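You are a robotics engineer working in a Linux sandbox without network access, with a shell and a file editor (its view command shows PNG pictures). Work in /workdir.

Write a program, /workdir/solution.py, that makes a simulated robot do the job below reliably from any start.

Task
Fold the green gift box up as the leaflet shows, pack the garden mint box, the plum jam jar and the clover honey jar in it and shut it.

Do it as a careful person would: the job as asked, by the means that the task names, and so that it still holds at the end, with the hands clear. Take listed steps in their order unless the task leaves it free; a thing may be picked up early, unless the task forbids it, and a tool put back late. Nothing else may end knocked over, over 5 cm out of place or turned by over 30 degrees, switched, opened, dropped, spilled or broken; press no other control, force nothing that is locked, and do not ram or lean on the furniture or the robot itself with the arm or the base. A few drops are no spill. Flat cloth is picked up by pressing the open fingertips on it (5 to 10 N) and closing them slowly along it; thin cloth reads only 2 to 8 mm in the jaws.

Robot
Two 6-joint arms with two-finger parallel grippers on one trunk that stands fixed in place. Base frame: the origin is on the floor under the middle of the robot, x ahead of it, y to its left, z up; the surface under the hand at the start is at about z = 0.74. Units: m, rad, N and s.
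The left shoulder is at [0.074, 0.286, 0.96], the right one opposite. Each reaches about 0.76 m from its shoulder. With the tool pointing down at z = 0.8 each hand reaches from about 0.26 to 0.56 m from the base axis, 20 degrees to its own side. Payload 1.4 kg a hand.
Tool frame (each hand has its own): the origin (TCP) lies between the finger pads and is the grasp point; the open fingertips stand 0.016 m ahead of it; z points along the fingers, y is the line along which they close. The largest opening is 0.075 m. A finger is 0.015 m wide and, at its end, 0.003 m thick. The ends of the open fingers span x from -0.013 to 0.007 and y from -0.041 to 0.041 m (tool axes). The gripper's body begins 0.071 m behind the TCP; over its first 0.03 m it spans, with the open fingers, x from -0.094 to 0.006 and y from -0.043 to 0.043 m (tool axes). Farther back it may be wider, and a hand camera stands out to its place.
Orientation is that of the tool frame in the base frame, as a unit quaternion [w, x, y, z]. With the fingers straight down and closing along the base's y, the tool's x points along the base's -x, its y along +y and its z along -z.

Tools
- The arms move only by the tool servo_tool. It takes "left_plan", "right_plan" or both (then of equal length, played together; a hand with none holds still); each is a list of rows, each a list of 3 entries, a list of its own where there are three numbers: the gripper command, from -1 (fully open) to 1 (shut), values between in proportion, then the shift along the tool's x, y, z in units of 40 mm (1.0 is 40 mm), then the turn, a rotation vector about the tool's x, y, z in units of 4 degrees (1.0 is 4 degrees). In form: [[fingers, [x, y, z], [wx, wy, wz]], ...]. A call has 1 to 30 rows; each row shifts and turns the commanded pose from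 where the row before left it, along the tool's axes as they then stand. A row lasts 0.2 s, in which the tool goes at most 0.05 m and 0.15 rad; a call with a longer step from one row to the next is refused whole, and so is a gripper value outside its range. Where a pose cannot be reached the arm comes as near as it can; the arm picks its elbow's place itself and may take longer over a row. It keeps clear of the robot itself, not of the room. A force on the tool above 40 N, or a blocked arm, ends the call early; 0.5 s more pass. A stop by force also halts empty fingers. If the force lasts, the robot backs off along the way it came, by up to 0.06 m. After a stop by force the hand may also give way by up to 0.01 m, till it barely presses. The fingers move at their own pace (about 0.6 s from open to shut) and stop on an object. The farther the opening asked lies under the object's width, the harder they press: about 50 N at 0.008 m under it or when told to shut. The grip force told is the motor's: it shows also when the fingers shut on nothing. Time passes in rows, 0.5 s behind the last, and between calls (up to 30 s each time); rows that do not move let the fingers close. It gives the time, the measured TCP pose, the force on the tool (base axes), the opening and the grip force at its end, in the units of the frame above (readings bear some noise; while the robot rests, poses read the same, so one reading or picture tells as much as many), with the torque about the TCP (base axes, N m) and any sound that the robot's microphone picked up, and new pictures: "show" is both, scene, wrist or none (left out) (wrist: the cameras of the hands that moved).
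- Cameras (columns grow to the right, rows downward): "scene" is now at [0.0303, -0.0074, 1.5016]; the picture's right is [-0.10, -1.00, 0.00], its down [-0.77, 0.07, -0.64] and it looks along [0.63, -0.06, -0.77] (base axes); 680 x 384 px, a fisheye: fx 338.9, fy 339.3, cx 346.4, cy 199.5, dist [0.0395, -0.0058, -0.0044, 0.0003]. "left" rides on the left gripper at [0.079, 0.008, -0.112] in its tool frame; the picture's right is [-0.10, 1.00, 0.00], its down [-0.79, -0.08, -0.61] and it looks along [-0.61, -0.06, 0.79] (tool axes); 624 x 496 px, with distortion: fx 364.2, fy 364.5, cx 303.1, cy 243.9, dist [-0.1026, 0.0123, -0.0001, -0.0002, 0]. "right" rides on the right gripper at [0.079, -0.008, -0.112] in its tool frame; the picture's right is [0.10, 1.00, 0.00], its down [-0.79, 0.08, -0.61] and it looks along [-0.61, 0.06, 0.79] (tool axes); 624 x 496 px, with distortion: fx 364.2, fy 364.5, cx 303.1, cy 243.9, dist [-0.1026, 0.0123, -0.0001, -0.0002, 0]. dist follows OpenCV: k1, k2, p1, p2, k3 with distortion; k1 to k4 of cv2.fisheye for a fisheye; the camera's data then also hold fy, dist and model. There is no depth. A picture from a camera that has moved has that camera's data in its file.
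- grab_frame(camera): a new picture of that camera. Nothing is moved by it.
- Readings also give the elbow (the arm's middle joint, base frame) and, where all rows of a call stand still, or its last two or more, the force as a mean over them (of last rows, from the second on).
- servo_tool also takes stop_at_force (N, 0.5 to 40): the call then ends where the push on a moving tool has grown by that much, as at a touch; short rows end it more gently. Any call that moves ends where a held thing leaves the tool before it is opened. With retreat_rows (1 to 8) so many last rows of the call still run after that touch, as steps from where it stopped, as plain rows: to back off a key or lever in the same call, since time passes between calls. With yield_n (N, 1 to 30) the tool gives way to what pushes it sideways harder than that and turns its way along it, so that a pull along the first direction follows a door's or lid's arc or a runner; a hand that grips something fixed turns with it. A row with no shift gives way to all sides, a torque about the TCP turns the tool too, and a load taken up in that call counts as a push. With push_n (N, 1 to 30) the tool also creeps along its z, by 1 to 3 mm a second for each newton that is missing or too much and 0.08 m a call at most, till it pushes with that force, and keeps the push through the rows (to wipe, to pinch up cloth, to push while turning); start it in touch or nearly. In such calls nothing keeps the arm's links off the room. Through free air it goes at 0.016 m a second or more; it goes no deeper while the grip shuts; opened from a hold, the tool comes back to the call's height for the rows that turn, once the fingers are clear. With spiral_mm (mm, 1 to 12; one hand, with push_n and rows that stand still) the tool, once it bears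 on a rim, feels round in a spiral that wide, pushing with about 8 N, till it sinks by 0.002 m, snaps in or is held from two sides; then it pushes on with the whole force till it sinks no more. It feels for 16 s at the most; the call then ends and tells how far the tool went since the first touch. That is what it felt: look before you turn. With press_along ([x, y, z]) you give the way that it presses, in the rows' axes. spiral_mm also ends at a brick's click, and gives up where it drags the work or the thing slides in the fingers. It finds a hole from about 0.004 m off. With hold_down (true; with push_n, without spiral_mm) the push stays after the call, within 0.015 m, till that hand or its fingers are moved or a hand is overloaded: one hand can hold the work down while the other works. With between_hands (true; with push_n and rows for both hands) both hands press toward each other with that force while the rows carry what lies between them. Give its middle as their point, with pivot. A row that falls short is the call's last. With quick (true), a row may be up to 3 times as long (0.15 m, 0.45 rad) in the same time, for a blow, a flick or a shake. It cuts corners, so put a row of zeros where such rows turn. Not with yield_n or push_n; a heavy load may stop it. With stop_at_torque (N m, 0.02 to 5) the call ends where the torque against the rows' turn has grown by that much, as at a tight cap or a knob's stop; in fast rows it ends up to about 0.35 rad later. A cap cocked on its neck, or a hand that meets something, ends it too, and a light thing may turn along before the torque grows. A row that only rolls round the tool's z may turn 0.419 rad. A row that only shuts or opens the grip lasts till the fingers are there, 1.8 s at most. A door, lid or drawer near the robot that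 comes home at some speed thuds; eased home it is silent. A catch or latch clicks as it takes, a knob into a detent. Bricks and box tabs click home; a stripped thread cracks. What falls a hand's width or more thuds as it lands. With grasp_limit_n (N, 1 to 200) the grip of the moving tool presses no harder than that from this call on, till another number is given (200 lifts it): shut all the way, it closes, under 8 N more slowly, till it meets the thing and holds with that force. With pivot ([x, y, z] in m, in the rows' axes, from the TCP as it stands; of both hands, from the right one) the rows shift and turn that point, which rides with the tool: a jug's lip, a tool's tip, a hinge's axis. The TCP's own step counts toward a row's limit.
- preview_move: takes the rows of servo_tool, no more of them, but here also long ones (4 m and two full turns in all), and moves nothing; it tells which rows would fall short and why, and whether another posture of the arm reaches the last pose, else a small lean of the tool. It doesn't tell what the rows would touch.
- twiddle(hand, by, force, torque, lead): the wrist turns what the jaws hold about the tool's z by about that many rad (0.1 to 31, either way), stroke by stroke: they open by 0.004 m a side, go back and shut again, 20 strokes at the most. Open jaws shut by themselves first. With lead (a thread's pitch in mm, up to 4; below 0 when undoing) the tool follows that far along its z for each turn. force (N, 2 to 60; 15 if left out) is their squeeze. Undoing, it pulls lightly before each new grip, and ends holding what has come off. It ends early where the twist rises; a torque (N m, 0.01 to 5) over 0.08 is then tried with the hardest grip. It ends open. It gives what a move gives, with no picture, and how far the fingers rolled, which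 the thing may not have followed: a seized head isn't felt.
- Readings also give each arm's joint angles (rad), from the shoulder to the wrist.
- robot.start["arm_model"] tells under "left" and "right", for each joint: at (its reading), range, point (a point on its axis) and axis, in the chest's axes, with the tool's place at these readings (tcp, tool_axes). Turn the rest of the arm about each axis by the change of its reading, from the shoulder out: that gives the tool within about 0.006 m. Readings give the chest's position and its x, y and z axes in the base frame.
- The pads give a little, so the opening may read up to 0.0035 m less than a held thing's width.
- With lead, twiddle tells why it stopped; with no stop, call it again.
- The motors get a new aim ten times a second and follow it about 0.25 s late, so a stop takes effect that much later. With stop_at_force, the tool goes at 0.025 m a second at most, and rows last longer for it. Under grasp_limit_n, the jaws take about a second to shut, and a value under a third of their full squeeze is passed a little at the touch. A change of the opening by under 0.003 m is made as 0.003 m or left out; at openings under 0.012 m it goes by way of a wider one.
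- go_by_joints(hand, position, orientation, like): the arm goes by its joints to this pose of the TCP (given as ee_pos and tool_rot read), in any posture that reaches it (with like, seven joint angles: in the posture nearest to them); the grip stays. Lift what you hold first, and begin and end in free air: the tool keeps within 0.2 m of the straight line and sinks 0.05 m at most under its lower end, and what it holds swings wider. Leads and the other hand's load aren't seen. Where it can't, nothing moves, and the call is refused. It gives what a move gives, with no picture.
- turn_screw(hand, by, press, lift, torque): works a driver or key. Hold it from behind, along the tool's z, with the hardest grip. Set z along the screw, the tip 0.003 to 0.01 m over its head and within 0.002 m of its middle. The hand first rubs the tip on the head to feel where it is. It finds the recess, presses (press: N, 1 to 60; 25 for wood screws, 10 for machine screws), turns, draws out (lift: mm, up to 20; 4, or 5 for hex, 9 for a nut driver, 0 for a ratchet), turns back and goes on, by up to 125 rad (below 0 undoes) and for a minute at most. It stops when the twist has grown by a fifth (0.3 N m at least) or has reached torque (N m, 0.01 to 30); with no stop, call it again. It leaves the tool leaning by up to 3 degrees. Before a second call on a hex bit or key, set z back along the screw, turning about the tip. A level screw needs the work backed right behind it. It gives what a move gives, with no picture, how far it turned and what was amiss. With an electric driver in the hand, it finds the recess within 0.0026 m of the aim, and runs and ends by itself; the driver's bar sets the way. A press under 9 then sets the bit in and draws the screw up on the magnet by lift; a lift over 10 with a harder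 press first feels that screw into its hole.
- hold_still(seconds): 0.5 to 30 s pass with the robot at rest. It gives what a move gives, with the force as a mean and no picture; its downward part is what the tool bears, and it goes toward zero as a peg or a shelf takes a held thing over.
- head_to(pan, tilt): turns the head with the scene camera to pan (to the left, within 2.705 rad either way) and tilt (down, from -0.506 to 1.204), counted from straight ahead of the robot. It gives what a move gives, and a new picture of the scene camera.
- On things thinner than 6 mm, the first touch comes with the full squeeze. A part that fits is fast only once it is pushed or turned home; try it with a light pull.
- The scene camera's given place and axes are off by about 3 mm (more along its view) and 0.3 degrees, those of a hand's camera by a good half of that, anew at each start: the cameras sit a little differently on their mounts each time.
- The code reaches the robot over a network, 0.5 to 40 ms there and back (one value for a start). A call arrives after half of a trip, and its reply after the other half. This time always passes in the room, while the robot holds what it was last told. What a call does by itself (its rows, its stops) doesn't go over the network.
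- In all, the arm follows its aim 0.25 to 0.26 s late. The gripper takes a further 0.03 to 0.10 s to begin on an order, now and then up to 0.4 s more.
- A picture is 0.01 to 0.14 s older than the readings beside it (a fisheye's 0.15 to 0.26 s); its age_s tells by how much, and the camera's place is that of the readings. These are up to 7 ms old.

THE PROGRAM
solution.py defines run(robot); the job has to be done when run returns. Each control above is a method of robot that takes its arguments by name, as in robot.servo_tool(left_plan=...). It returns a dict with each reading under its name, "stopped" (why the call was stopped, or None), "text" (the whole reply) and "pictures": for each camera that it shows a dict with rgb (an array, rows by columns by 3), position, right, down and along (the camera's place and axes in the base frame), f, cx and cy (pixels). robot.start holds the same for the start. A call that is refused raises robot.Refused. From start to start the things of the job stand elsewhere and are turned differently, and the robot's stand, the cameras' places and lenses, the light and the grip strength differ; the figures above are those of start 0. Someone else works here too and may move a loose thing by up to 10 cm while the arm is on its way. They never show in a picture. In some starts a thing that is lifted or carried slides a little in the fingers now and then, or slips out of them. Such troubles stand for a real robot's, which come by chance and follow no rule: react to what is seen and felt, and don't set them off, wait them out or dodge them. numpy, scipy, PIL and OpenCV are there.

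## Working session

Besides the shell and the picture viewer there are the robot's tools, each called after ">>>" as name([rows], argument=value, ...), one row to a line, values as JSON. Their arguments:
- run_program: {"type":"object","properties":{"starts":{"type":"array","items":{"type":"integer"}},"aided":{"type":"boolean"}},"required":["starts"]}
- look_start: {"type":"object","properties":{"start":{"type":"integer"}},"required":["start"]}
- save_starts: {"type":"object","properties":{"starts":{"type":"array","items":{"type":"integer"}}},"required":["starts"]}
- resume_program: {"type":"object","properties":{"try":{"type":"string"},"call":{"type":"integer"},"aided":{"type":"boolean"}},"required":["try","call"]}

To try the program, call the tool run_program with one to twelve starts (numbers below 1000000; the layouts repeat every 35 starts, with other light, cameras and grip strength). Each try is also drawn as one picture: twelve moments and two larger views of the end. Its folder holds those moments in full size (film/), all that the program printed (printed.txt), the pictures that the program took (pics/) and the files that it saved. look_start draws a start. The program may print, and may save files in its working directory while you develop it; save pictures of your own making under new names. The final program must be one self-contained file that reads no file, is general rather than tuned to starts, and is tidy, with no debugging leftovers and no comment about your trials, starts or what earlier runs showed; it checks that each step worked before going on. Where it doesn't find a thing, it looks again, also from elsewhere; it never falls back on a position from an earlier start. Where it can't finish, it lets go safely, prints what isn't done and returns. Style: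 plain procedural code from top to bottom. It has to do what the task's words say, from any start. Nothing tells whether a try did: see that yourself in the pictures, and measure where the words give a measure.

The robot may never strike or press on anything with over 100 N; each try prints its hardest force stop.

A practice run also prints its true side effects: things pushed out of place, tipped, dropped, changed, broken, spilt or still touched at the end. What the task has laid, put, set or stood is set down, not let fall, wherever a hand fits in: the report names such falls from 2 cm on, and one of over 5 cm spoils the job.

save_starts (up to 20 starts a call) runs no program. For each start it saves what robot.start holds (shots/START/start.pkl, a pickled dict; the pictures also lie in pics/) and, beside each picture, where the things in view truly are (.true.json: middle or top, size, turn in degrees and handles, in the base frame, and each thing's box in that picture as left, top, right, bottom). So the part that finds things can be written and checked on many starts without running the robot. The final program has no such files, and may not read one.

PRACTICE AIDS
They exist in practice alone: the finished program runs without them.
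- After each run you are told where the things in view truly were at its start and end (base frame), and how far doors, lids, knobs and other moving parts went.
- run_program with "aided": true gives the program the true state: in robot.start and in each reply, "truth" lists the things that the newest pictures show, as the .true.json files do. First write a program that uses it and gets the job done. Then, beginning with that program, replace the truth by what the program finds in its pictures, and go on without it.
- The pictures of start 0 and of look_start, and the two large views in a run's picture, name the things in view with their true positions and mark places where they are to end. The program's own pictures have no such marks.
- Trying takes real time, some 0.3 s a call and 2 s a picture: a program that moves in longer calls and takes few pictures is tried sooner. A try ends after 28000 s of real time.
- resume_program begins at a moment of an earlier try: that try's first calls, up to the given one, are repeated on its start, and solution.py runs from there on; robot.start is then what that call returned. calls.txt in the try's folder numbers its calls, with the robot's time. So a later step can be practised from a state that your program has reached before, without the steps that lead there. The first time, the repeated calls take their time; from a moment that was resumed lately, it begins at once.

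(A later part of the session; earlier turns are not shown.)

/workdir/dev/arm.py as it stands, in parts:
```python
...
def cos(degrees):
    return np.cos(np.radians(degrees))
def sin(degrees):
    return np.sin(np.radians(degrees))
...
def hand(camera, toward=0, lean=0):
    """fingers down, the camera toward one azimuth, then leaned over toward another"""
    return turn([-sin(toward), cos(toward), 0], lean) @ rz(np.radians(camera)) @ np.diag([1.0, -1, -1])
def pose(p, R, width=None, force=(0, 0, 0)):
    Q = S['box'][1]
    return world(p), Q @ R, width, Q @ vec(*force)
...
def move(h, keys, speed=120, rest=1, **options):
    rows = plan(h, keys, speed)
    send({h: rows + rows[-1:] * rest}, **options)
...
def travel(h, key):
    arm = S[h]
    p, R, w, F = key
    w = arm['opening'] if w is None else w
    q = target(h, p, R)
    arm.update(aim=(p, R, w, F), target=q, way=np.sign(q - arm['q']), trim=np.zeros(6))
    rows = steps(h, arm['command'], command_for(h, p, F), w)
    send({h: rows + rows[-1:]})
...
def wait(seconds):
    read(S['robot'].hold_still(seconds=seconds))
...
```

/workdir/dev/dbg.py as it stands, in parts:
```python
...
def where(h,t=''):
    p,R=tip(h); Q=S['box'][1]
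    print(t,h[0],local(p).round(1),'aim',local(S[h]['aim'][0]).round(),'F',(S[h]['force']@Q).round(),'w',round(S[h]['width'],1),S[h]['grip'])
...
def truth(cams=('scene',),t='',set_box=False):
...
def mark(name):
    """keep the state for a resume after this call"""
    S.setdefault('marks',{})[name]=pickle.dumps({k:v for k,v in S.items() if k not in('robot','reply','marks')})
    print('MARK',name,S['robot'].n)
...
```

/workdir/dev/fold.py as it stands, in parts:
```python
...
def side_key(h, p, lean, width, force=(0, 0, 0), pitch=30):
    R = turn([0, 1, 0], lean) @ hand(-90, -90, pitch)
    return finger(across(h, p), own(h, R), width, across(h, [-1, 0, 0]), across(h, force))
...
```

```bash
cd /workdir/dev && for f in e21.py e22.py e24.py e25.py e26.py sh.py; do echo "--- $f"; cat $f; done; ./pr 051; ./pr 052; ./pr 053; cat ../shots/5/pics/*scene*.true.json | head -c 5000
```

```text
--- e21.py
def main(robot):
    cal5()
    jump('right',pose((280,-60,160),hand(-60,-30,20),0)); jump('left',pose((-40,-70,120),hand(-90),75)); wait(.5)
    pinch('left',(161.3,0),0,67.2,hand(-90,-90,0),50,3.8); truth(t='rel',set_box=True)
    pinch('left',(-35,-59),-90,62.6,hand(180),48,5); truth(t='rel',set_box=True)
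    pinch('left',(-161.3,0),180,67.2,hand(-90),50,3.8); truth(t='rel',set_box=True)
    pinch('left',(-87.1,186),180,53.4,hand(-90,-90,15),46,5); truth(t='rel',set_box=True)
    mark('p')
    expect(front=21,top=22,left_wing=16)
    hold('right',(72,-25),hand(-120,-30,50))
    raise_lid(); truth(set_box=True); expect(back=40)
    overfold_back(141); expect(back=83,back_ear=-8,left_wing=22,right_wing=-10); let_go('right'); truth(set_box=True)
    mark('b')
    hold("right",(82,16),hand(0,-20,39))
    overfold_front(145); truth(('scene','left'),set_box=True); expect(front=83)
    mark('f')
    expect(back=76,back_ear=0)
    grip_front('left')
    let_go('right'); truth(set_box=True)
    fold_ear('right',-1,142); truth(set_box=True); expect(right_front_ear=82)
    grip_front('right'); release('left'); truth(set_box=True)
    fold_ear('left',-1,142); truth(set_box=True); expect(left_front_ear=80)
    mark('g')
    release('right'); truth(set_box=True)
    travel('right',pose((230,-20,150),hand(0,0,40),75))
    grip_lid('right',80); move('right',[on_lid('right',76,0,press=6)]); truth(set_box=True); expect(left_wing=10)
    mark('h')
    fold_ear('left',1,135); truth(set_box=True); expect(left_back_ear=75)
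    mark('e')
    roll_side('left')
    mark('r')
    move('left', [side_key('left', (84, -12, 20), 0, 24)], rest=4, grasp_limit_n=200); truth(('scene','left'))
--- e22.py
def main(robot):
    h='left'
    p,R,w,F=S['right']['aim']; move('right',[(p+[0.04,0,0],R,w,F)],speed=50); settle('right'); truth(set_box=True)
    roll_side(h)
    where('right'); truth(set_box=True); mark('q')
    move(h,[side_key(h,(88,20,24),0,14,pitch=50)],speed=30); where(h,'in'); truth(('scene',h))
    S[h]['contact']=vec(.007,0,-.085)
    for f in (5,12,20,28,35):
        move(h,[side_key(h,(88,20,13),0,14,(0,0,-f),pitch=50)],speed=30,rest=2); where(h,'press'); print(np.degrees(np.arccos(-tip(h)[1][2,2]))); truth(('scene',))
    truth((h,))
    move(h,[side_key(h,(95,20,13),0,0,(0,0,-30),pitch=50)],rest=4,grasp_limit_n=12); where(h,'squeeze'); truth(('scene',))
    mark('r')
    move(h,[side_key(h,(86,20,25),0,18,pitch=48)],rest=4,grasp_limit_n=200); where(h,'up'); truth(('scene',))
    move(h,[side_key(h,(80,20,25),0,30,pitch=48)],rest=4); where(h,'open'); truth(('scene',h))
--- e24.py
def main(robot):
    h='left'
    for w in (26,20,15,11):
        move(h,[side_key(h,(101-w,24,19),0,w,(0,0,-25),pitch=50)],speed=30,rest=2); where(h,'close'); truth(('scene',))
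    move(h,[side_key(h,(86,20,25),0,18,pitch=48)],rest=4,grasp_limit_n=200); where(h,'up'); truth(('scene',),set_box=True)
    mark('l')
    for f in (20,32,42):
        move(h,[side_key(h,(86,24,19),0,18,(0,0,-f),pitch=50)],speed=30,rest=2); where(h,'press'); truth(('scene',))
    wait(5); truth()
    move(h,[side_key(h,(95,24,19),0,0,(0,0,-40),pitch=50)],speed=30,rest=8,grasp_limit_n=4); where(h,'squeeze'); truth(('scene',))
    move(h,[side_key(h,(90,24,19),0,14,(0,0,-40),pitch=50)],speed=30,rest=4,grasp_limit_n=200); where(h,'open'); truth(('scene',))
    move(h,[side_key(h,(86,24,26),0,18,pitch=50)],speed=30,rest=2); truth()
    move(h,[side_key(h,(80,0,90),0,30,pitch=40)]); truth(set_box=True)
    travel(h,pose((-200,-40,150),hand(-90,-90,30),30))
    mark('c')
    travel('right',pose((50,10,120),hand(0,-20,30),75))
    move('right',[pose((-25,0,45),hand(0,-25,28),75)]); truth(('right',))
--- e25.py
def main(robot):
    h='left'
    expect(front=21,inner=22,left_wing=16)
    R=hand(-10,-20,39)
    R=hand(0,0,30)
    hold('right',(10,0),R,10)
    move('right',[pose((10,60,4),R,0,(0,0,-10))],speed=40); truth(set_box=True)
    let_go('right',40); truth(set_box=True)
    hold('right',(50,10),hand(-10,-20,39),22)
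    mark('p')
    roll_side(h,False)
    where('right'); truth(set_box=True); mark('q')
    S[h]['contact']=vec(.007,0,-.083)
    move(h,[side_key(h,(88,24,26),0,14,pitch=50)],speed=30); where(h,'in'); truth(('scene',h))
    for f in (8,16,24,32,38):
        move(h,[side_key(h,(88,24,19),0,13,(0,0,-f),pitch=50)],speed=30,rest=2); where(h,'press'); truth(('scene',))
    move(h,[side_key(h,(88,24,19),0,0,(0,0,-34),pitch=50)],rest=5,grasp_limit_n=5); where(h,'squeeze'); truth(('scene',))
    mark('r')
    move(h,[side_key(h,(86,20,27),0,18,pitch=48)],rest=4,grasp_limit_n=200); where(h,'up'); truth(('scene',))
    move(h,[side_key(h,(80,20,27),0,36,pitch=48)],rest=4); where(h,'open'); truth(('scene',h))
--- e26.py
def main(robot):
    cal5()
    jump('right',pose((280,-60,160),hand(-60,-30,20),0)); jump('left',pose((-40,-70,120),hand(-90),75)); wait(.5)
    truth(set_box=True)
    h='left'
    R=turn([0,1,0],12)@hand(-90)
    def key(x,z,press=0): return finger((x,-38,z),R,60,[1,0,0],(0,0,-press))
    travel(h,key(-88,50))
    for x in (-88,-92.5,-93.5,-94.5,-95.5,-97):
        move(h,[key(x,12)]); settle(h,0.7,4)
        move(h,[key(x,3,10)],speed=30,rest=2); where(h,'press'); truth((h,))
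--- sh.py
import sys,glob,cv2,numpy as np,os,re
# usage: sh.py run cam cols scale [first last]
run=sorted(glob.glob('/workdir/runs/'+sys.argv[1]+'*'))[-1]
cams=sys.argv[2].split(','); n=int(sys.argv[3]); k=float(sys.argv[4])
fs=sorted([f for f in glob.glob(run+'/pics/*.png') if any(f.endswith(c+'.png') for c in cams)],key=lambda f:int(os.path.basename(f).split('_')[0]))
num=lambda f:int(os.path.basename(f).split('_')[0])
if len(sys.argv)>5:
    if ',' in sys.argv[5]: fs=[f for f in fs if str(num(f)) in sys.argv[5].split(',')]
    else: fs=[f for f in fs if int(sys.argv[5])<=num(f)<=int(sys.argv[6])]
ims=[]
for f in fs:
    im=cv2.imread(f)
    if 'scene' in f:
        x,y,w=[int(v) for v in os.environ.get('CROP','160,90,370').split(',')]
        im=cv2.resize(im[y:y+int(w*496/624),x:x+w],(624,496),interpolation=cv2.INTER_CUBIC)
    else: im=im[::-1,::-1]
    im=cv2.resize((255*(im/255.)**0.75).astype(np.uint8),None,fx=k,fy=k,interpolation=cv2.INTER_AREA if k<1 else cv2.INTER_CUBIC)
    cv2.putText(im,os.path.basename(f)[:-4],(4,16),0,0.55,(0,255,255),1); ims.append(im)
while len(ims)%n: ims.append(ims[0]*0)
cv2.imwrite('/workdir/dev/t.jpg',np.vstack([np.hstack(ims[i:i+n]) for i in range(0,len(ims),n)]))
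== /workdir/runs/051_start5
close l [-88.9 21.2 16.8] aim [-88. 28. 24.] F [0. -2. 22.] w 24.8 4.6
 T #2 ([0.415, 0.163, 0.741], -88.0, 0) B=84.4 F=84.4 lbe=91.5 lfe=91.5 liw=72.5 llw=17.7 low=89.9 lwt=90.2 rfe=84 rlw=-5.9
close l [-90.2 20.6 16.5] aim [-91. 28. 24.] F [0. -2. 22.] w 22.4 21.4
 T #4 ([0.415, 0.163, 0.742], -88.0, 0) B=84.2 F=84.2 lbe=89.4 lfe=89.4 liw=76.3 llw=17.7 low=89 lwt=88.4 rfe=84 rlw=-5.9
close l [-91. 21.5 18.3] aim [-93. 28. 24.] F [0. -2. 24.] w 19.2 31.3
 T #6 ([0.415, 0.163, 0.742], -88.0, 1) B=84.1 F=84.1 lbe=89.4 lfe=89.4 liw=85.2 llw=17.7 low=89 lwt=82.4 rfe=84 rlw=-5.9
close l [-91.9 21.3 18.5] aim [-96. 28. 24.] F [-1. -3. 25.] w 17.0 45.4
 T #8 ([0.415, 0.163, 0.742], -88.0, 1) B=84.1 F=84.1 lbe=89.4 lfe=89.4 liw=92.3 llw=17.7 low=89.1 lwt=77.7 rfe=84 rlw=-5.9
LEFT THE TOOL stopped in row 3 (left hand): 
up l [-92.3 27.1 31.2] aim [-95. 25. 30.] F [-0. -0. -2.] w 17.8 0.0
 T #11 ([0.412, 0.165, 0.741], -89.0, 0) B=83.8 F=84 lbe=89.5 lfe=89.5 liw=109 llw=17.7 low=89.8 lwt=69.5 rfe=84 rlw=-5.9
MARK l 11
press l [-95.1 18.8 19.2] aim [-95. 28. 24.] F [0. -9. 26.] w 17.6 0.0
 T #13 ([0.412, 0.165, 0.741], -89.0, 0) B=83.8 F=84 lbe=89.5 lfe=89.5 liw=108.5 llw=17.7 low=89.8 lwt=70 rfe=84 rlw=-5.9
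press l [-95.6 13.9 13.4] aim [-95. 28. 24.] F [-1. -6. 28.] w 17.8 0.0
 T #15 ([0.412, 0.165, 0.741], -89.0, 0) B=83.8 F=84 lbe=89.5 lfe=89.5 liw=108.4 llw=17.7 low=89.8 lwt=70.1 rfe=84 rlw=-5.9
press l [-96.9 11.2 12.] aim [-95. 28. 24.] F [-0. -7. 36.] w 17.8 0.3
 T #17 ([0.412, 0.165, 0.741], -89.0, 0) B=83.8 F=84 lbe=89.5 lfe=89.5 liw=108.2 llw=17.7 low=89.8 lwt=70.2 rfe=84 rlw=-5.9
 T #19 ([0.412, 0.165, 0.741], -89.0, 0) B=83.8 F=84 lbe=89.5 lfe=89.5 liw=108 llw=17.7 low=89.8 lwt=70.3 rfe=84 rlw=-5.9
Traceback (most recent call last):
 File "solution.py", line 464, in run
 try: main(robot)
 ~~~~^^^^^^^
 File "solution.py", line 477, in main
 move(h,[side_key(h,(95,24,19),0,0,(0,0,-40),pitch=50)],speed=30,rest=8,grasp_limit_n=4); where(h,'squeeze'); truth(('scene',))
 ~~~~^^^^^^^^^^^^^^^^^^^^^^^^^^^^^^^^^^^^^^^^^^^^^^^^^^^^^^^^^^^^^^^^^^^^^^^^^^^^^^^^^^^
 File "solution.py", line 192, in move
 send({h: rows + rows[-1:] * rest}, **options)
 ~~~~^^^^^^^^^^^^^^^^^^^^^^^^^^^^^^^^^^^^^^^^^
 File "solution.py", line 139, in send
 raise RuntimeError(str(reply['stopped']) + ' '.join(l for l in reply['text'].split('\n') if 'reach' in l))
RuntimeError: stopped in row 3 (left hand): the force on the tool passed its limit at 45 N (the readings are from after the stop); the commanded pose is now the measured one
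== /workdir/runs/052_start5
 T #4 ([0.372, 0.161, 0.742], -84.0, 0)
press l [-113. -19.6 9.4] aim [-113. -18. 9.] F [-0. 1. 13.] w 59.6 0.1
 T #12 ([0.372, 0.161, 0.741], -84.0, 0)
press l [-117.8 -17.6 9.6] aim [-118. -18. 9.] F [-0. 1. 13.] w 59.6 0.0
 T #19 ([0.372, 0.161, 0.741], -84.0, 0)
press l [-118.9 -17.2 9.5] aim [-120. -18. 9.] F [-0. 1. 12.] w 59.6 0.0
 T #26 ([0.372, 0.161, 0.741], -84.0, 0)
press l [-120.4 -19. 9.5] aim [-121. -18. 9.] F [-1. 1. 13.] w 59.6 0.0
 T #33 ([0.372, 0.161, 0.741], -84.0, 0)
press l [-120.1 -15.7 9.4] aim [-123. -18. 9.] F [-1. 1. 14.] w 59.6 0.1
 T #40 ([0.371, 0.161, 0.741], -84.0, 0)
press l [-124.3 -19.8 9.9] aim [-124. -18. 9.] F [-1. 1. 12.] w 59.6 0.0
 T #47 ([0.371, 0.161, 0.741], -84.0, 0)
== /workdir/runs/053_start5
 T #4 ([0.372, 0.161, 0.742], -84.0, 0)
press l [-117.4 -32.7 9.6] aim [-117. -31. 9.] F [-0. 1. 13.] w 59.6 0.1
 T #12 ([0.372, 0.161, 0.741], -84.0, 0)
press l [-121. -28.5 9.6] aim [-122. -31. 9.] F [-1. 0. 13.] w 59.6 0.0
 T #19 ([0.372, 0.161, 0.741], -84.0, 0)
press l [-122.4 -34.6 7.] aim [-123. -31. 9.] F [-1. 1. 12.] w 59.6 0.1
 T #26 ([0.372, 0.161, 0.742], -84.0, 0)
press l [-122.9 -31.6 6.8] aim [-124. -31. 9.] F [-1. 1. 13.] w 59.6 0.1
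 T #33 ([0.372, 0.161, 0.742], -84.0, 0)
press l [-122.4 -30.7 6.7] aim [-125. -31. 9.] F [-1. 1. 15.] w 59.6 0.0
 T #40 ([0.372, 0.161, 0.742], -84.0, 0)
press l [-124.3 -27.6 9.2] aim [-126. -31. 9.] F [-1. 1. 13.] w 59.6 0.0
 T #47 ([0.372, 0.161, 0.742], -84.0, 0)
{"time_s": 0.0, "things": [{"name": "green gift box", "centre": [0.359, 0.138, 0.741], "size": [0.196, 0.118, 0.003], "yaw": -82.0, "tilt": 0, "foot_top_z": [0.74, 0.743], "box": [273, 147, 357, 192]}, {"name": "garden mint box", "centre": [0.359, -0.195, 0.758], "size": [0.07, 0.045, 0.026], "yaw": 62.0, "tilt": 0, "foot_top_z": [0.745, 0.771], "box": [435, 168, 471, 202]}, {"name": "green gift box inside", "top": [0.363, 0.138, 0.743], "size": [0.152, 0.091], "yaw": -82.0}, {"name": "plum jam jar", "centre": [0.505, -0.274, 0.764], "size": [0.043, 0.043, 0.038], "yaw": 62.0, "tilt": 0, "foot_top_z": [0.745, 0.783], "box": [476, 128, 494, 147]}, {"name": "clover honey jar", "centre": [0.432, -0.234, 0.764], "size": [0.043, 0.043, 0.038], "yaw": 62.0, "tilt": 0, "foot_top_z": [0.745, 0.783], "box": [460, 150, 480, 171]}, {"name": "green gift box front wall", "centre": [0.27, 0.125, 0.741], "moves": "turns", "axis": [-0.14, 0.99, 0.0], "pivot": [0.301, 0.129, 0.741], "now": 0.0, "shut_open": [90.0, 0.0], "box": [273, 190, 355, 218]}, {"name": "green gift box right front ear", "centre": [0.288, 0.005, 0.741], "handles": [[0.295, -0.015, 0.741]], "moves": "turns", "axis": [-0.99, -0.14, 0.0], "pivot": [0.283, 0.03, 0.741], "now": -0.0, "shut_open": [90.0, 0.0], "box": [355, 193, 380, 216]}, {"name": "green gift box right outer wall", "centre": [0.378, 0.009, 0.741], "moves": "turns", "axis": [-0.99, -0.14, 0.0], "pivot": [0.373, 0.04, 0.741], "now": -0.0, "shut_open": [90.0, 0.0], "box": [357, 147, 384, 192]},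 {"name": "green gift box right wall top", "centre": [0.383, -0.026, 0.741], "moves": "turns", "axis": [-0.99, -0.14, 0.0], "pivot": [0.382, -0.022, 0.741], "now": 0.0, "shut_open": [90.0, 0.0], "box": [382, 148, 386, 190]}, {"name": "green gift box back wall", "centre": [0.449, 0.151, 0.741], "moves": "turns", "axis": [0.14, -0.99, 0.0], "pivot": [0.418, 0.146, 0.741], "now": -0.0, "shut_open": [90.0, 0.0], "box": [280, 126, 355, 147]}, {"name": "preserves tray", "centre": [0.43, -0.233, 0.745], "size": [0.13, 0.27, 0.011], "yaw": 62.0, "tilt": 0, "foot_top_z": [0.74, 0.751], "box": [418, 116, 510, 219]}, {"name": "green gift box right back ear", "centre": [0.465, 0.03, 0.741], "handles": [[0.464, 0.009, 0.741]], "moves": "turns", "axis": [-0.99, -0.14, 0.0], "pivot": [0.463, 0.057, 0.741], "now": 0.0, "shut_open": [90.0, 0.0], "box": [357, 129, 376, 147]}, {"name": "green gift box right inner wall", "centre": [0.388, -0.06, 0.741], "handles": [[0.391, -0.083, 0.741]], "moves": "turns", "axis": [-0.99, -0.14, 0.0], "pivot": [0.383, -0.029, 0.741], "now": 0.0, "shut_open": [90.0, 0.0], "box": [384, 148, 412, 191]}, {"name": "green gift box left front ear", "centre": [0.253, 0.245, 0.741], "handles": [[0.254, 0.266, 0.741]], "moves": "turns", "axis": [0.99, 0.14, 0.0], "pivot": [0.255, 0.218, 0.741], "now": -0.0, "shut_open": [90.0, 0.0], "box": [250, 192, 275, 216]}, {"name": "green gift box left outer wall", "centre": [0.34, 0.266, 0.741], "moves": "turns", "axis": [0.99, 0.14, 0.0], "pivot": [0.345, 0.235, 0.741], "now": -0.0, "shut_open": [90.0, 0.0], "box": [248, 147, 278, 192]}, {"name": "green gift box left back ear", "centre": [0.43, 0.27, 0.741], "handles": [[0.423, 0.29, 0.741]], "moves": "turns", "axis": [0.99, 0.14, 0.0], "pivot": [0.436, 0.245, 0.741], "now":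 0.0, "shut_open": [90.0, 0.0], "box": [259, 127, 281, 148]}]}
```

View /workdir/start0/pics/000_scene.png

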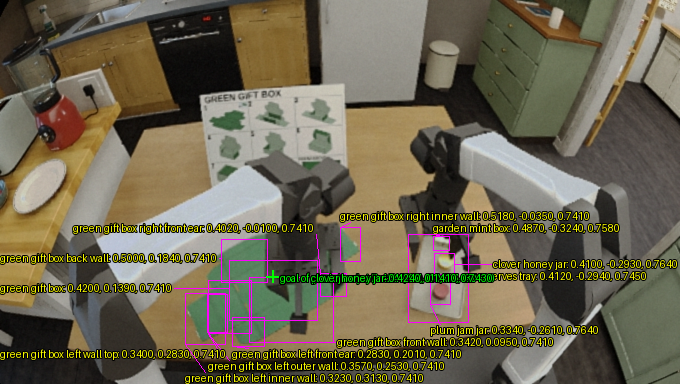

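```bash
cd /workdir/dev && cat > tabs.py <<'E'
import sys,glob,re,numpy as np
def tab(o,t,i):
    r=np.radians; x=98.3+63*np.cos(r(o))+6.9*np.cos(r(o+t))+63.9*np.cos(r(o+t+i)); z=1.5+63*np.sin(r(o))+6.9*np.sin(r(o+t))+63.9*np.sin(r(o+t+i))
    return x,z-1.5*abs(np.cos(r(o+t+i)))
for run in sys.argv[1:]:
  for d in sorted(glob.glob('/workdir/runs/'+run+'*')):
    print('==',d[-10:]); last=''
    for l in open(d+'/out.txt'):
        if not l.startswith('  T'):
            m=re.match(r'(\S*) ([lr]) .*F (\[.*?\]) w (\S+) (\S+)',l)
            if m: last='%s F%s w%s g%s'%(m[1],re.sub(r'\s+',' ',m[3]),m[4],m[5])
            elif 'SOUND' in l: print(l.strip())
            continue
        a={k:float(v) for k,v in re.findall(r'(\w+)=(-?[\d.]+)',l)}
        for s in 'lr':
          if a.get(s+'wt',0)+a.get(s+'iw',0)>150:
            x,z=tab(a[s+'ow'],a[s+'wt'],a[s+'iw'])
            print(' ',last,'|',s,a[s+'ow'],a[s+'wt'],a[s+'iw'],'x=%.1f z=%.2f'%(x,z),'e',a.get(s+'fe'),a.get(s+'be')); last=''
E
python3 tabs.py 043 044 045 046 047 048 049 050
```

```text
== 043_start5
  hold F[-3. -4. 17.] w8.8 g24.7 | l 90.0 70.0 110.0 x=91.8 z=2.96 e 90.0 90.0
   | l 90.0 70.0 110.0 x=91.8 z=2.96 e 90.0 90.0
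   | l 90.0 70.0 110.0 x=91.8 z=2.96 e 90.0 90.0
   | l 90.0 70.0 107.0 x=88.5 z=2.97 e 90.0 90.0
   | l 90.0 69.0 109.0 x=89.6 z=3.06 e 90.0 90.0
  sq F[-1. -1. 0.] w9.2 g4.4 | l 90.0 69.0 111.0 x=91.9 z=3.07 e 90.0 90.0
  open F[-0. -0. 0.] w20.4 g0.8 | l 89.0 62.0 105.0 x=77.9 z=5.47 e 89.0 89.0
== 044_start5
== 045_start5
== 046_start5
  hold F[-1. -4. 10.] w10.0 g6.5 | l 89.9 69.4 109.2 x=90.3 z=3.02 e 89.6 89.6
   | l 90.0 69.3 110.7 x=91.8 z=3.04 e 89.6 89.6
  lid F[ 1. -3. -0.] w39.0 g0.1 | l 90.0 68.8 111.2 x=91.9 z=3.10 e 89.6 89.6
   F[ 1. 1. -6.] w2.6 g28.0 | l 90.0 68.7 111.3 x=91.9 z=3.11 e 89.6 89.6
   F[-0. 3. -5.] w2.4 g27.2 | l 90.0 68.5 111.4 x=91.8 z=3.13 e 89.6 89.6
   F[ 3. 3. -4.] w2.4 g27.5 | l 90.0 69.5 110.5 x=91.8 z=3.02 e 89.6 89.6
  squeeze F[-3. -4. 31.] w10.2 g8.4 | l 90.0 69.9 110.1 x=91.8 z=2.97 e 89.6 89.6
  squeeze F[-1. -4. 29.] w14.4 g0.8 | l 89.7 71.6 107.4 x=90.6 z=2.79 e 89.6 89.5
  squeeze F[-5. -5. 30.] w9.6 g34.3 | l 90.4 71.8 108.3 x=91.8 z=2.70 e 90.0 90.0
  squeeze F[-6. -4. 28.] w9.6 g33.3 | l 90.4 71.8 108.3 x=91.8 z=2.70 e 90.0 90.0
   | l 90.4 71.8 108.3 x=91.8 z=2.70 e 90.0 90.0
  up F[-2. -1. -2.] w16.8 g1.8 | l 90.1 67.4 106.6 x=85.2 z=3.42 e 89.7 89.7
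   | l 89.8 62.8 111.4 x=85.7 z=3.97 e 89.5 89.5
  open F[ 1. 2. -1.] w39.6 g0.1 | l 88.5 55.1 98.4 x=64.4 z=11.45 e 89.3 89.2
== 047_start5
  hold F[-1. -3. 9.] w9.4 g4.7 | l 90.0 69.2 110.7 x=91.7 z=3.05 e 89.6 89.6
   | l 90.0 69.1 110.9 x=91.9 z=3.06 e 89.6 89.6
  lean F[-0. 0. -2.] w15.8 g0.2 | l 89.8 64.2 110.7 x=86.4 z=3.76 e 89.6 89.5
  press F[ 0. -4. 17.] w15.8 g1.0 | l 89.8 69.8 107.1 x=88.4 z=3.02 e 89.5 89.5
  press F[-1. -4. 28.] w16.0 g1.8 | l 89.8 70.3 106.6 x=88.4 z=2.97 e 89.5 89.5
  lean F[-0. -0. -2.] w22.2 g0.6 | l 89.7 65.8 109.5 x=86.8 z=3.57 e 89.5 89.5
  press F[ 0. -4. 16.] w22.4 g1.4 | l 89.6 70.2 105.6 x=87.1 z=3.07 e 89.5 89.5
  press F[-0. -3. 25.] w22.4 g2.6 | l 89.6 70.6 105.1 x=87.0 z=3.03 e 89.5 89.5
  lean F[-0. 0. -2.] w26.2 g1.7 | l 90.0 62.6 114.1 x=88.5 z=3.79 e 89.6 89.6
  press F[-0. -2. 12.] w26.8 g2.7 | l 90.3 66.2 110.3 x=88.1 z=3.37 e 89.9 89.9
  press F[ 1. -2. 25.] w27.0 g3.6 | l 90.2 69.3 107.2 x=87.9 z=3.04 e 89.8 89.8
   | l 90.2 69.3 107.2 x=87.9 z=3.04 e 89.8 89.8
  up F[ 0. 1. -2.] w18.4 g0.9 | l 89.5 61.3 108.3 x=80.7 z=4.83 e 89.5 89.4
== 048_start5
  hold F[-1. -3. 9.] w9.4 g4.7 | l 90.0 69.1 110.8 x=91.7 z=3.06 e 89.6 89.6
   | l 90.0 68.9 111.1 x=91.9 z=3.08 e 89.6 89.6
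  open F[-1. -1. -3.] w21.6 g0.9 | l 89.1 61.5 103.7 x=76.0 z=5.96 e 89.4 89.4
  press F[ 0. -4. 16.] w21.6 g0.3 | l 89.0 79.1 88.2 x=77.5 z=3.48 e 89.4 89.3
  press F[ 1. -2. 19.] w21.6 g0.0 | l 89.0 81.2 86.0 x=77.4 z=3.25 e 89.4 89.3
  press F[ 1. -4. 31.] w21.4 g0.1 | l 88.9 83.8 83.2 x=77.1 z=3.02 e 89.4 89.3
  open F[-1. -1. -2.] w30.0 g0.2 | l 88.4 64.7 93.5 x=68.5 z=8.36 e 89.3 89.3
  press F[-0. -5. 17.] w32.8 g0.3 | l 88.7 85.8 71.2 x=66.6 z=6.29 e 89.3 89.3
  press F[ 1. -0. 16.] w32.8 g0.0 | l 88.7 87.2 69.4 x=66.1 z=6.30 e 89.3 89.3
  press F[ 1. -1. 25.] w32.8 g0.1 | l 88.8 90.3 66.4 x=66.2 z=5.83 e 89.3 89.3
   | l 88.8 90.3 66.4 x=66.2 z=5.83 e 89.3 89.3
  close F[ 1. -2. 21.] w24.8 g3.9 | l 89.9 90.2 72.5 x=72.4 z=3.06 e 91.5 91.5
  close F[ 0. -2. 22.] w22.4 g22.0 | l 89.0 88.4 76.3 x=74.6 z=3.05 e 89.4 89.4
  close F[ 0. -2. 24.] w19.2 g31.2 | l 89.0 82.4 85.2 x=77.8 z=3.01 e 89.4 89.4
  close F[-1. -3. 25.] w17.0 g45.3 | l 89.1 77.7 92.3 x=80.5 z=3.04 e 89.4 89.4
  up F[-0. -0. -2.] w18.4 g0.0 | l 89.8 69.5 109.2 x=90.4 z=3.02 e 89.5 89.5
  open F[ 0. 2. -1.] w40.2 g0.1 | l 89.8 69.5 109.2 x=90.4 z=3.02 e 89.5 89.5
== 049_start5
  ease F[ 0. -0. -2.] w30.0 g0.5 | l 88.3 68.7 89.6 x=68.4 z=7.93 e 89.3 89.3
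  close F[ 1. -0. -2.] w20.6 g0.5 | l 89.0 68.9 98.0 x=77.4 z=4.75 e 89.4 89.4
  close F[ 1. 1. -0.] w16.4 g0.9 | l 89.3 68.8 102.5 x=82.2 z=3.78 e 89.4 89.4
  close F[ 1. 2. -2.] w12.0 g1.0 | l 89.8 66.8 109.5 x=87.8 z=3.39 e 89.5 89.5
  shut F[ 0. -0. -1.] w8.4 g54.3 | l 90.0 69.1 110.9 x=91.9 z=3.06 e 89.6 89.6
  open F[ 0. -0. -1.] w19.0 g1.4 | l 89.1 67.2 100.4 x=78.3 z=4.73 e 89.4 89.4
  press F[ 1. -6. 22.] w19.0 g0.1 | l 89.3 73.4 99.5 x=83.8 z=3.03 e 89.4 89.4
  press F[ 1. -4. 26.] w19.0 g0.2 | l 89.3 73.8 99.0 x=83.7 z=3.00 e 89.4 89.4
  press F[ 0. -4. 33.] w19.0 g0.1 | l 89.3 74.3 98.4 x=83.6 z=2.96 e 89.4 89.4
   | l 89.1 76.6 94.4 x=81.6 z=2.99 e 89.4 89.4
   | l 89.2 69.4 100.7 x=80.9 z=3.94 e 89.4 89.4
== 050_start5
```

```bash
cd /workdir/dev && cat > e27.py <<'E'
def main(robot):
    h='left'
    move(h,[side_key(h,(86,24,19),0,18,(0,0,-12),pitch=50)],speed=30,rest=2); where(h,'press'); truth()
    move(h,[side_key(h,(95,24,19),0,0,(0,0,-12),pitch=50)],speed=30,rest=10,grasp_limit_n=3); where(h,'squeeze'); truth()
    for f in (20,28,34):
        move(h,[side_key(h,(95,24,19),0,0,(0,0,-f),pitch=50)],speed=30,rest=3); where(h,'press'); truth()
    wait(3); truth()
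    mark('m')
    move(h,[side_key(h,(86,24,19),0,18,(0,0,-30),pitch=50)],speed=30,rest=4); where(h,'open'); truth()
    move(h,[side_key(h,(95,24,19),0,0,(0,0,-30),pitch=50)],speed=30,rest=10,grasp_limit_n=3); where(h,'squeeze'); truth()
    move(h,[side_key(h,(86,24,19),0,18,(0,0,-30),pitch=50)],speed=30,rest=4); where(h,'open'); truth()
    move(h,[side_key(h,(86,24,28),0,18,pitch=50)],speed=30,rest=2); truth()
    move(h,[side_key(h,(80,0,90),0,30,pitch=40)]); truth(set_box=True)
    travel(h,pose((-200,-40,150),hand(-90,-90,30),30))
    mark('c')
    travel('right',pose((50,10,120),hand(0,-20,30),75))
    move('right',[pose((-25,0,45),hand(0,-25,28),75)]); truth(('right',))
E
./mk e27.py 051 l
```

```text
sim time 22
main:470 l.plate/left front ear 9
main:471 l.plate/left front ear 9
main:473 l.plate/left front ear 9
main:476 l.plate/left front ear 9
main:477 l.plate/left front ear 9
main:478 l.plate/left front ear 9
resume 051_start5 298
```

>>> resume_program(try="051_start5", call=298, aided=true)

```text
start 5: the program ran to its end; ended at 407 s after 26 calls; force stops 0; side effects: none; picture: runs/054_start5/film.png
truly, at the start (base frame, m): green gift box middle [0.359, 0.138, 0.741], turned -82.0 degrees; garden mint box middle [0.359, -0.195, 0.758], turned 62.0 degrees; green gift box inside top [0.363, 0.138, 0.743], turned -82.0 degrees; plum jam jar middle [0.505, -0.274, 0.764], turned 62.0 degrees; clover honey jar middle [0.432, -0.234, 0.764], turned 62.0 degrees; green gift box front wall middle [0.27, 0.125, 0.741], turned to 0.0 degrees (shut 90.0, open 0.0); green gift box right front ear middle [0.288, 0.005, 0.741], turned to -0.0 degrees (shut 90.0, open 0.0); green gift box right outer wall middle [0.378, 0.009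, 0.741], turned to -0.0 degrees (shut 90.0, open 0.0); green gift box right wall top middle [0.383, -0.026, 0.741], turned to 0.0 degrees (shut 90.0, open 0.0); green gift box back wall middle [0.449, 0.151, 0.741], turned to -0.0 degrees (shut 90.0, open 0.0); preserves tray middle [0.43, -0.233, 0.745], turned 62.0 degrees; green gift box right back ear middle [0.465, 0.03, 0.741], turned to 0.0 degrees (shut 90.0, open 0.0); green gift box right inner wall middle [0.388, -0.06, 0.741], turned to 0.0 degrees (shut 90.0, open 0.0); green gift box left front ear middle [0.253, 0.245, 0.741], turned to -0.0 degrees (shut 90.0, open 0.0); green gift box left outer wall middle [0.34, 0.266, 0.741], turned to -0.0 degrees (shut 90.0, open 0.0); green gift box left back ear middle [0.43, 0.27, 0.741], turned to 0.0 degrees (shut 90.0, open 0.0)
truly, at the end (base frame, m): green gift box middle [0.411, 0.168, 0.741], turned -88.0 degrees; green gift box inside top [0.415, 0.169, 0.743], turned -88.0 degrees; plum jam jar middle [0.505, -0.274, 0.764], turned 62.0 degrees; clover honey jar middle [0.432, -0.234, 0.764], turned 62.0 degrees; green gift box front wall middle [0.351, 0.167, 0.773], turned to 87.6 degrees (shut 90.0, open 0.0); green gift box back wall middle [0.472, 0.17, 0.773], turned to 87.4 degrees (shut 90.0, open 0.0); green gift box left wall top middle [0.409, 0.264, 0.804], turned to 92.1 degrees (shut 90.0, open 0.0); green gift box left inner wall middle [0.409, 0.26, 0.773], turned to 87.3 degrees (shut 90.0, open 0.0); green gift box left outer wall middle [0.409, 0.267, 0.773], turned to 89.5 degrees (shut 90.0, open 0.0); green gift box left front ear middle [0.375, 0.263, 0.773], turned to 89.5 degrees (shut 90.0, open 0.0); green gift box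 left back ear middle [0.443, 0.265, 0.773], turned to 89.5 degrees (shut 90.0, open 0.0); green gift box lid middle [0.476, 0.17, 0.862], turned to -0.3 degrees (shut 90.0, open 0.0); green gift box right front ear middle [0.38, 0.07, 0.773], turned to 83.9 degrees (shut 90.0, open 0.0); green gift box left lid wing middle [0.466, 0.279, 0.863], turned to 17.7 degrees (shut 90.0, open 0.0); green gift box right outer wall middle [0.415, 0.039, 0.742], turned to 0.4 degrees (shut 90.0, open 0.0); green gift box right lid wing middle [0.482, 0.06, 0.862], turned to -5.9 degrees (shut 90.0, open 0.0)
truly, parts that move: green gift box front wall turns from 90 (shut) to 0 (open) degrees: 0 at the start, 0 to 87.6 on the way, 87.6 at the end; green gift box right front ear turns from 90 (shut) to 0 (open) degrees: -0 at the start, -0 to 84 on the way, 83.9 at the end; green gift box right outer wall turns from 90 (shut) to 0 (open) degrees: -0 at the start, -0.5 to 0.4 on the way, 0.4 at the end; green gift box right wall top turns from 90 (shut) to 0 (open) degrees: 0 at the start, -0.5 to 0 on the way, -0.5 at the end; green gift box back wall turns from 90 (shut) to 0 (open) degrees: -0 at the start, -0 to 87.4 on the way, 87.4 at the end; green gift box right back ear turns from 90 (shut) to 0 (open) degrees: 0 at the start, -0.7 to 0 on the way, -0.7 at the end; green gift box right inner wall turns from 90 (shut) to 0 (open) degrees: 0 at the start, 0 to 0 on the way, 0 at the end; green gift box left front ear turns from 90 (shut) to 0 (open) degrees: -0 at the start, -0 to 91.5 on the way, 89.5 at the end
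```

```bash
cd /workdir/dev && python3 tabs.py 054; ./pr 054 | head -30 | cut -c1-200; CROP=180,80,280 python3 sh.py 054 right 1 1.3
```

```text
== 054_start5
  press F[ 1. -5. 16.] w17.6 g0.1 | l 89.8 69.8 108.7 x=90.2 z=2.99 e 89.5 89.5
  squeeze F[-1. -4. 11.] w12.4 g3.2 | l 90.4 68.7 109.8 x=90.2 z=3.04 e 90.0 90.0
  press F[-1. -3. 16.] w12.4 g3.2 | l 90.4 68.7 109.8 x=90.2 z=3.04 e 90.0 90.0
  press F[-1. -6. 27.] w12.4 g2.7 | l 90.4 68.8 109.7 x=90.2 z=3.03 e 90.0 90.0
  press F[-2. -5. 29.] w12.4 g1.9 | l 90.4 68.8 109.7 x=90.2 z=3.03 e 90.0 90.0
   | l 90.4 68.8 109.7 x=90.2 z=3.03 e 90.0 90.0
  open F[ 1. -5. 25.] w18.0 g0.0 | l 89.8 70.1 108.4 x=90.1 z=2.95 e 89.5 89.5
  squeeze F[-2. -6. 26.] w8.8 g26.5 | l 90.1 71.7 108.4 x=91.9 z=2.75 e 89.7 89.7
SOUND #17 heard: click, click
  open F[ 1. -3. 22.] w17.8 g0.1 | l 89.6 93.0 87.4 x=91.8 z=0.29 e 89.5 89.5
   | l 89.5 92.1 87.3 x=90.7 z=0.39 e 89.5 89.5
   | l 89.5 92.1 87.3 x=90.7 z=0.39 e 89.5 89.5
   | l 89.5 92.1 87.3 x=90.7 z=0.39 e 89.5 89.5
== /workdir/runs/054_start5
press l [-95.4 18.7 18.4] aim [-95. 28. 24.] F [1. -5. 16.] w 17.6 0.1
 T #2 ([0.412, 0.165, 0.741], -89.0, 0) B=83.8 F=84 lbe=89.5 lfe=89.5 liw=108.7 llw=17.7 low=89.8 lwt=69.8 rfe=84 rlw=-5.9
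squeeze l [-96. 20.1 19.2] aim [-95. 28. 24.] F [-1. -4. 11.] w 12.4 3.2
 T #4 ([0.413, 0.164, 0.741], -89.0, 0) B=83.8 F=84 lbe=90 lfe=90 liw=109.8 llw=17.7 low=90.4 lwt=68.7 rfe=84 rlw=-5.9
press l [-96.8 18.9 18.4] aim [-95. 28. 24.] F [-1. -3. 16.] w 12.4 3.2
 T #6 ([0.413, 0.164, 0.741], -89.0, 0) B=83.8 F=83.9 lbe=90 lfe=90 liw=109.8 llw=17.7 low=90.4 lwt=68.7 rfe=84 rlw=-5.9
press l [-97. 17.9 16.6] aim [-95. 28. 24.] F [-1. -6. 27.] w 12.4 2.7
 T #8 ([0.413, 0.164, 0.741], -89.0, 0) B=83.8 F=83.9 lbe=90 lfe=90 liw=109.7 llw=17.7 low=90.4 lwt=68.8 rfe=84 rlw=-5.9
press l [-97.5 15.6 14.2] aim [-95. 28. 24.] F [-2. -5. 29.] w 12.4 1.9
 T #10 ([0.413, 0.164, 0.741], -89.0, 0) B=83.7 F=83.9 lbe=90 lfe=90 liw=109.7 llw=17.7 low=90.4 lwt=68.8 rfe=84 rlw=-5.9
 T #12 ([0.413, 0.164, 0.741], -89.0, 0) B=83.7 F=83.9 lbe=90 lfe=90 liw=109.7 llw=17.7 low=90.4 lwt=68.8 rfe=84 rlw=-5.9
MARK m 12
open l [-95.1 18.2 16.8] aim [-95. 28. 24.] F [1. -5. 25.] w 18.0 0.0
 T #14 ([0.413, 0.165, 0.742], -89.0, 0) B=83.7 F=83.9 lbe=89.5 lfe=89.5 liw=108.4 llw=17.7 low=89.8 lwt=70.1 rfe=83.9 rlw=-5.9
squeeze l [-96. 18.5 16.9] aim [-95. 28. 24.] F [-2. -6. 26.] w 8.8 26.5
 T #16 ([0.415, 0.165, 0.741], -88.0, 0) B=83.4 F=83.8 lbe=89.7 lfe=89.7 liw=108.4 llw=17.7 low=90.1 lwt=71.7 rfe=83.9 rlw=-5.9
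SOUND #17 heard: click, click
open l [-96.3 18.4 15.5] aim [-95. 28. 24.] F [1. -3. 22.] w 17.8 0.1
 T #18 ([0.415, 0.165, 0.747], -88.0, 3) B=87 F=87.6 lbe=89.5 lfe=89.5 liw=87.4 llw=17.7 low=89.6 lwt=93 rfe=83.9 rlw=-5.9
 T #20 ([0.411, 0.168, 0.741], -88.0, 0) B=87.4 F=87.6 lbe=89.5 lfe=89.5 liw=87.3 llw=17.7 low=89.5 lwt=92.1 rfe=83.9 rlw=-5.9
 T #22 ([0.411, 0.168, 0.741], -88.0, 0) B=87.4 F=87.6 lbe=89.5 lfe=89.5 liw=87.3 llw=17.7 low=89.5 lwt=92.1 rfe=83.9 rlw=-5.9
MARK c 23
 T #26 ([0.411, 0.168, 0.741], -88.0, 0) B=87.4 F=87.6 lbe=89.5 lfe=89.5 liw=87.3 llw=17.7 low=89.5 lwt=92.1 rfe=83.9
```

View /workdir/dev/t.jpg

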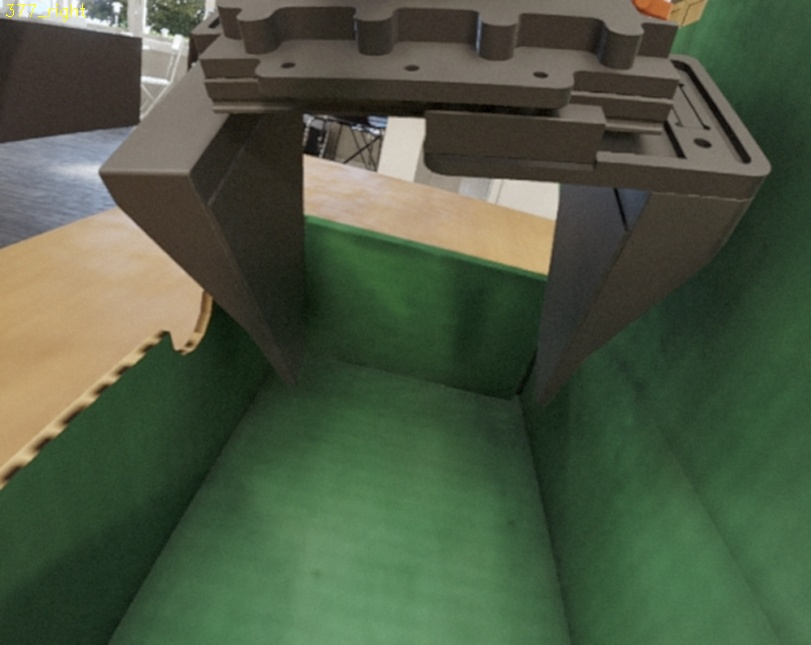

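```bash
cd /workdir/dev
tail -3 ../runs/054_start5/out.txt; cat chk.py geo.py
```

```text
  T  #22 ([0.411, 0.168, 0.741], -88.0, 0) B=87.4 F=87.6 lbe=89.5 lfe=89.5 lid=-0.3 liw=87.3 llw=17.7 low=89.5 lwt=92.1 rfe=83.9 rlw=-5.9 tuck=0.1
MARK c 23
  T  #26 ([0.411, 0.168, 0.741], -88.0, 0) B=87.4 F=87.6 lbe=89.5 lfe=89.5 lid=-0.3 liw=87.3 llw=17.7 low=89.5 lwt=92.1 rbe=-0.7 rfe=83.9 row=0.4
# dry run of an experiment against an ideal robot
import sys,numpy as np
src=open('/workdir/solution.py').read(); G={}; exec(src,G)
import pickle,geo
S=G['S']; hits={}; last={}
def note(k,d):
    fr=sys._getframe(); names=[]
    while fr:
        if fr.f_code.co_filename=='<string>' and fr.f_code.co_name not in('f','plan','move','send','run','target','settle','move_both'): names.append('%s:%d'%(fr.f_code.co_name,fr.f_lineno) if not names else fr.f_code.co_name)
        fr=fr.f_back
    w='<'.join(names[:2]); h=hits.setdefault(w,{}); h[k]=min(h.get(k,999),d)
def parts(h,q):
    p,R=G['true_pose'](h,q); Q=S['box'][1]; geo.S.update(box=S['box']); geo.S[h]['cal']=S[h]['cal']
    return geo.place(G['local'](p+R@G['TIP']),Q.T@R,S[h]['opening'],h)
def check(h,q):
    if 'box' not in S: return
    P=last[h]=parts(h,q); o='left' if h=='right' else 'right'
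    for k,X in P.items():
        if k[0]!='f':
            if X[:,2].min()<8: note(h[0]+'.'+k+'/table',X[:,2].min())
            for n,d in geo.panel_dist(X[::2],S.get('expect',{})).items():
                if d<10: note(h[0]+'.'+k+'/'+n,d)
        W=S['box'][0]+X@S['box'][1].T/1000
        if k!='arm' and W[np.abs(W[:,1])<.45,0].min(initial=1)<0.185: note(h[0]+'.'+k+'/BODY',W[:,0].min()*1000)
    if o in last:
        d=geo.cKDTree(np.vstack(list(P.values()))[::3]).query(np.vstack(list(last[o].values()))[::3])[0].min()
        if d<22: note('hands',d)
st=G['steps']; cnt=[0]
def steps(h,q0,q1,w):
    r=st(h,q0,q1,w); cnt[0]+=1
    if len(r)>2:
        for q,_ in r[::2]: check(h,q)
    elif cnt[0]%2: check(h,S[h]['target'])
    return r
G['steps']=steps
class Fake:
    Refused=Exception
    def __init__(s,st):
        s.start=dict(pickle.load(open(f'/workdir/shots/{st}/start.pkl','rb'))); s.start['pictures']={}; s.d=dict(s.start); s.t=0
    def put(s,h,q):
        k=-G['SIDE'][h]; s.d[h+'_joint angles']=[k*q[0],q[1],0,q[2],q[3],k*q[4]+np.pi/2,k*q[5]]; check(h,q)
    def go_by_joints(s,hand,position,orientation):
        o=orientation; q,m=G['ik'](hand,np.array(position),G['Rotation'].from_quat([*o[1:],o[0]]).as_matrix()); s.put(hand,q); s.t+=1.2
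        return dict(s.d)
    def servo_tool(s,**k):
        for h in('left','right'):
            if h+'_plan' in k: s.put(h,S[h]['target']); n=len(k[h+'_plan']); s.d[h+'_width']=max(S[h]['opening'],0)/1000 or (0.062 if k.get('grasp_limit_n',200)<50 else 0)
        s.t+=n*.2+.5
        return dict(s.d)
    def __getattr__(s,n): return lambda **k:dict(s.d)
r=Fake(5); G['run'](r); print('sim time',round(r.t))
for w,h in hits.items(): print(w,', '.join('%s %.0f'%kv for kv in h.items()))
L=[l for l in open('out.txt') if 'UNREACH' in l or 'Error' in l or 'File' in l]
print(''.join(L[::max(1,len(L)//8)]),end='')
# offline clearance checks and drawings
import numpy as np, cv2
from scipy.spatial import cKDTree
exec(''.join(open('/workdir/dev/'+f).read() for f in ('arm.py','vis.py','fold.py','dbg.py')))
def boxpts(x0,x1,y0,y1,z0,z1,s=8):
    g=np.stack(np.meshgrid(*[np.linspace(a,b,int(abs(b-a)/s)+2) for a,b in((x0,x1),(y0,y1),(z0,z1))]),-1).reshape(-1,3); return g
import functools
def gripper(w): return gripper_(int(round(max(w,0)/4)*4))
@functools.cache
def gripper_(w):
    P={}
    for k,s in(('f+',1),('f-',-1)):
        L=[]
        for z in np.r_[np.arange(16,-20,-2.),np.arange(-20,-61,-4)]:
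            xl=np.interp(-z,[-16,0,22,37,50],[-4,-18,-40,-60,-92]); th=3+(16-z)*.34
            for x in np.linspace(xl,7,int((7-xl)/3)+2):
                t=th*np.interp(x,[xl,max(xl+.1,-10)],[0.4,1]) if xl<-12 else th
                L+=[(x,s*(w/2+u),z) for u in(0,t/2,t)]
        P[k]=np.array(L)
    P['plate']=np.vstack([boxpts(-94,7,-43,43,-80,-60),boxpts(-80,0,-w/2-27,w/2+27,-68,-58,12)])
    a=np.linspace(0,6.28,20); P['wrist']=np.array([(-44+30*np.cos(t),30*np.sin(t),z) for t in a for z in np.arange(-80,-200,-10)])
    P['cam']=np.vstack([boxpts(70,95,-18,18,-135,-100),np.linspace((0,0,-160),(80,0,-125),12)])
    for k in P: P[k]=P[k]-[0,0,16]
    return P
def place(p,R,w,h=None):
    G={k:v@R.T+np.array(p,float) for k,v in gripper(w).items()}
    if h:
        pw,Rw,_,_=pose(p,R); q,m=reading_for(h,pw-Rw@TIP,Rw); J,A,_=frames(h,q); J=local(J)
        L=[]
        A=A@S['box'][1]
        for a,b,r in((J[3],J[4],33),(J[2],J[3],33),(J[4]-A[4]*35,J[4]-A[4]*100,33)):
            d=(b-a)/np.linalg.norm(b-a); u=np.cross(d,[.3,.5,.8]);u/=np.linalg.norm(u); v=np.cross(d,u)
            L+=[a+(b-a)*t+r*(np.cos(f)*u+np.sin(f)*v) for t in np.linspace(0,1,14) for f in np.linspace(0,6,10)]
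        G['arm']=np.array(L[:280]); G['motor']=np.array(L[280:])
    return G
def margin(h,p,R):
    pw,Rw,_,_=pose(p,R); q,m=reading_for(h,pw-Rw@TIP,Rw); return round(float(m),2),q.round(2)
def panel_dist(P,angles):
    out={}
    for n,(R,t) in folded(angles).items():
        Q=(P-t)@R; poly=np.array(PANELS[n][3],float); a=poly;b=np.roll(poly,-1,0); d=b-a
        s=np.clip(((Q[:,None,:2]-a)*d).sum(2)/(d*d).sum(1),0,1); e=np.linalg.norm(Q[:,None,:2]-a-s[...,None]*d,axis=2).min(1)
        cr=d[:,0]*(Q[:,None,1]-a[:,1])-d[:,1]*(Q[:,None,0]-a[:,0]); ins=(cr>=0).all(1)|(cr<=0).all(1)
        out[n]=np.hypot(np.where(ins,0,e),np.maximum(np.abs(Q[:,2]-1.5)-1.5,0)).min()
    return out
def clear(G,angles,other=None,lim=12):
    s=[]
    for k,P in G.items():
        if P[:,2].min()<lim and k[0]!='f': s.append('%s/table %.0f'%(k,P[:,2].min()))
        s+=['%s/%s %.0f'%(k,n,d) for n,d in panel_dist(P,angles).items() if d<lim]
        if other:
            for k2,P2 in other.items():
                d=cKDTree(P).query(P2)[0].min()
                if d<30: s.append('%s~%s %.0f'%(k,k2,d))
    return ', '.join(s)
def draw(scenes,views=((-90,0),(180,0),(-90,90)),k=0.9,c=(0,30,70),size=(370,300)):
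    rows=[]
    for angles,Gs in scenes:
        ims=[]
        for az,el in views:
            f=vec(cos(az)*cos(el),sin(az)*cos(el),sin(el)); r=vec(-sin(az),cos(az),0); u=np.cross(f,r)
            im=np.full((size[1],size[0],3),255,np.uint8); pr=lambda P:np.int32(np.c_[(P-c)@r*k+size[0]/2,size[1]/2-(P-c)@u*k])
            for G,col in zip(Gs,((200,80,0),(0,0,220))):
                for n,P in G.items():
                    if n not in('cam','arm'): cv2.polylines(im,[cv2.convexHull(pr(P))],1,col)
                    else:
                        for x,y in pr(P): cv2.circle(im,(int(x),int(y)),0,col)
            for n,(R,t) in folded(angles).items():
                cv2.polylines(im,[pr(np.c_[np.array(PANELS[n][3],float),np.full(len(PANELS[n][3]),1.5)]@R.T+t)],1,(0,130,0),1,cv2.LINE_AA)
            ims.append(im)
        rows.append(np.hstack(ims))
    cv2.imwrite('/workdir/dev/t.png',np.vstack(rows))
S.update(left={},right={}); cal5()
```

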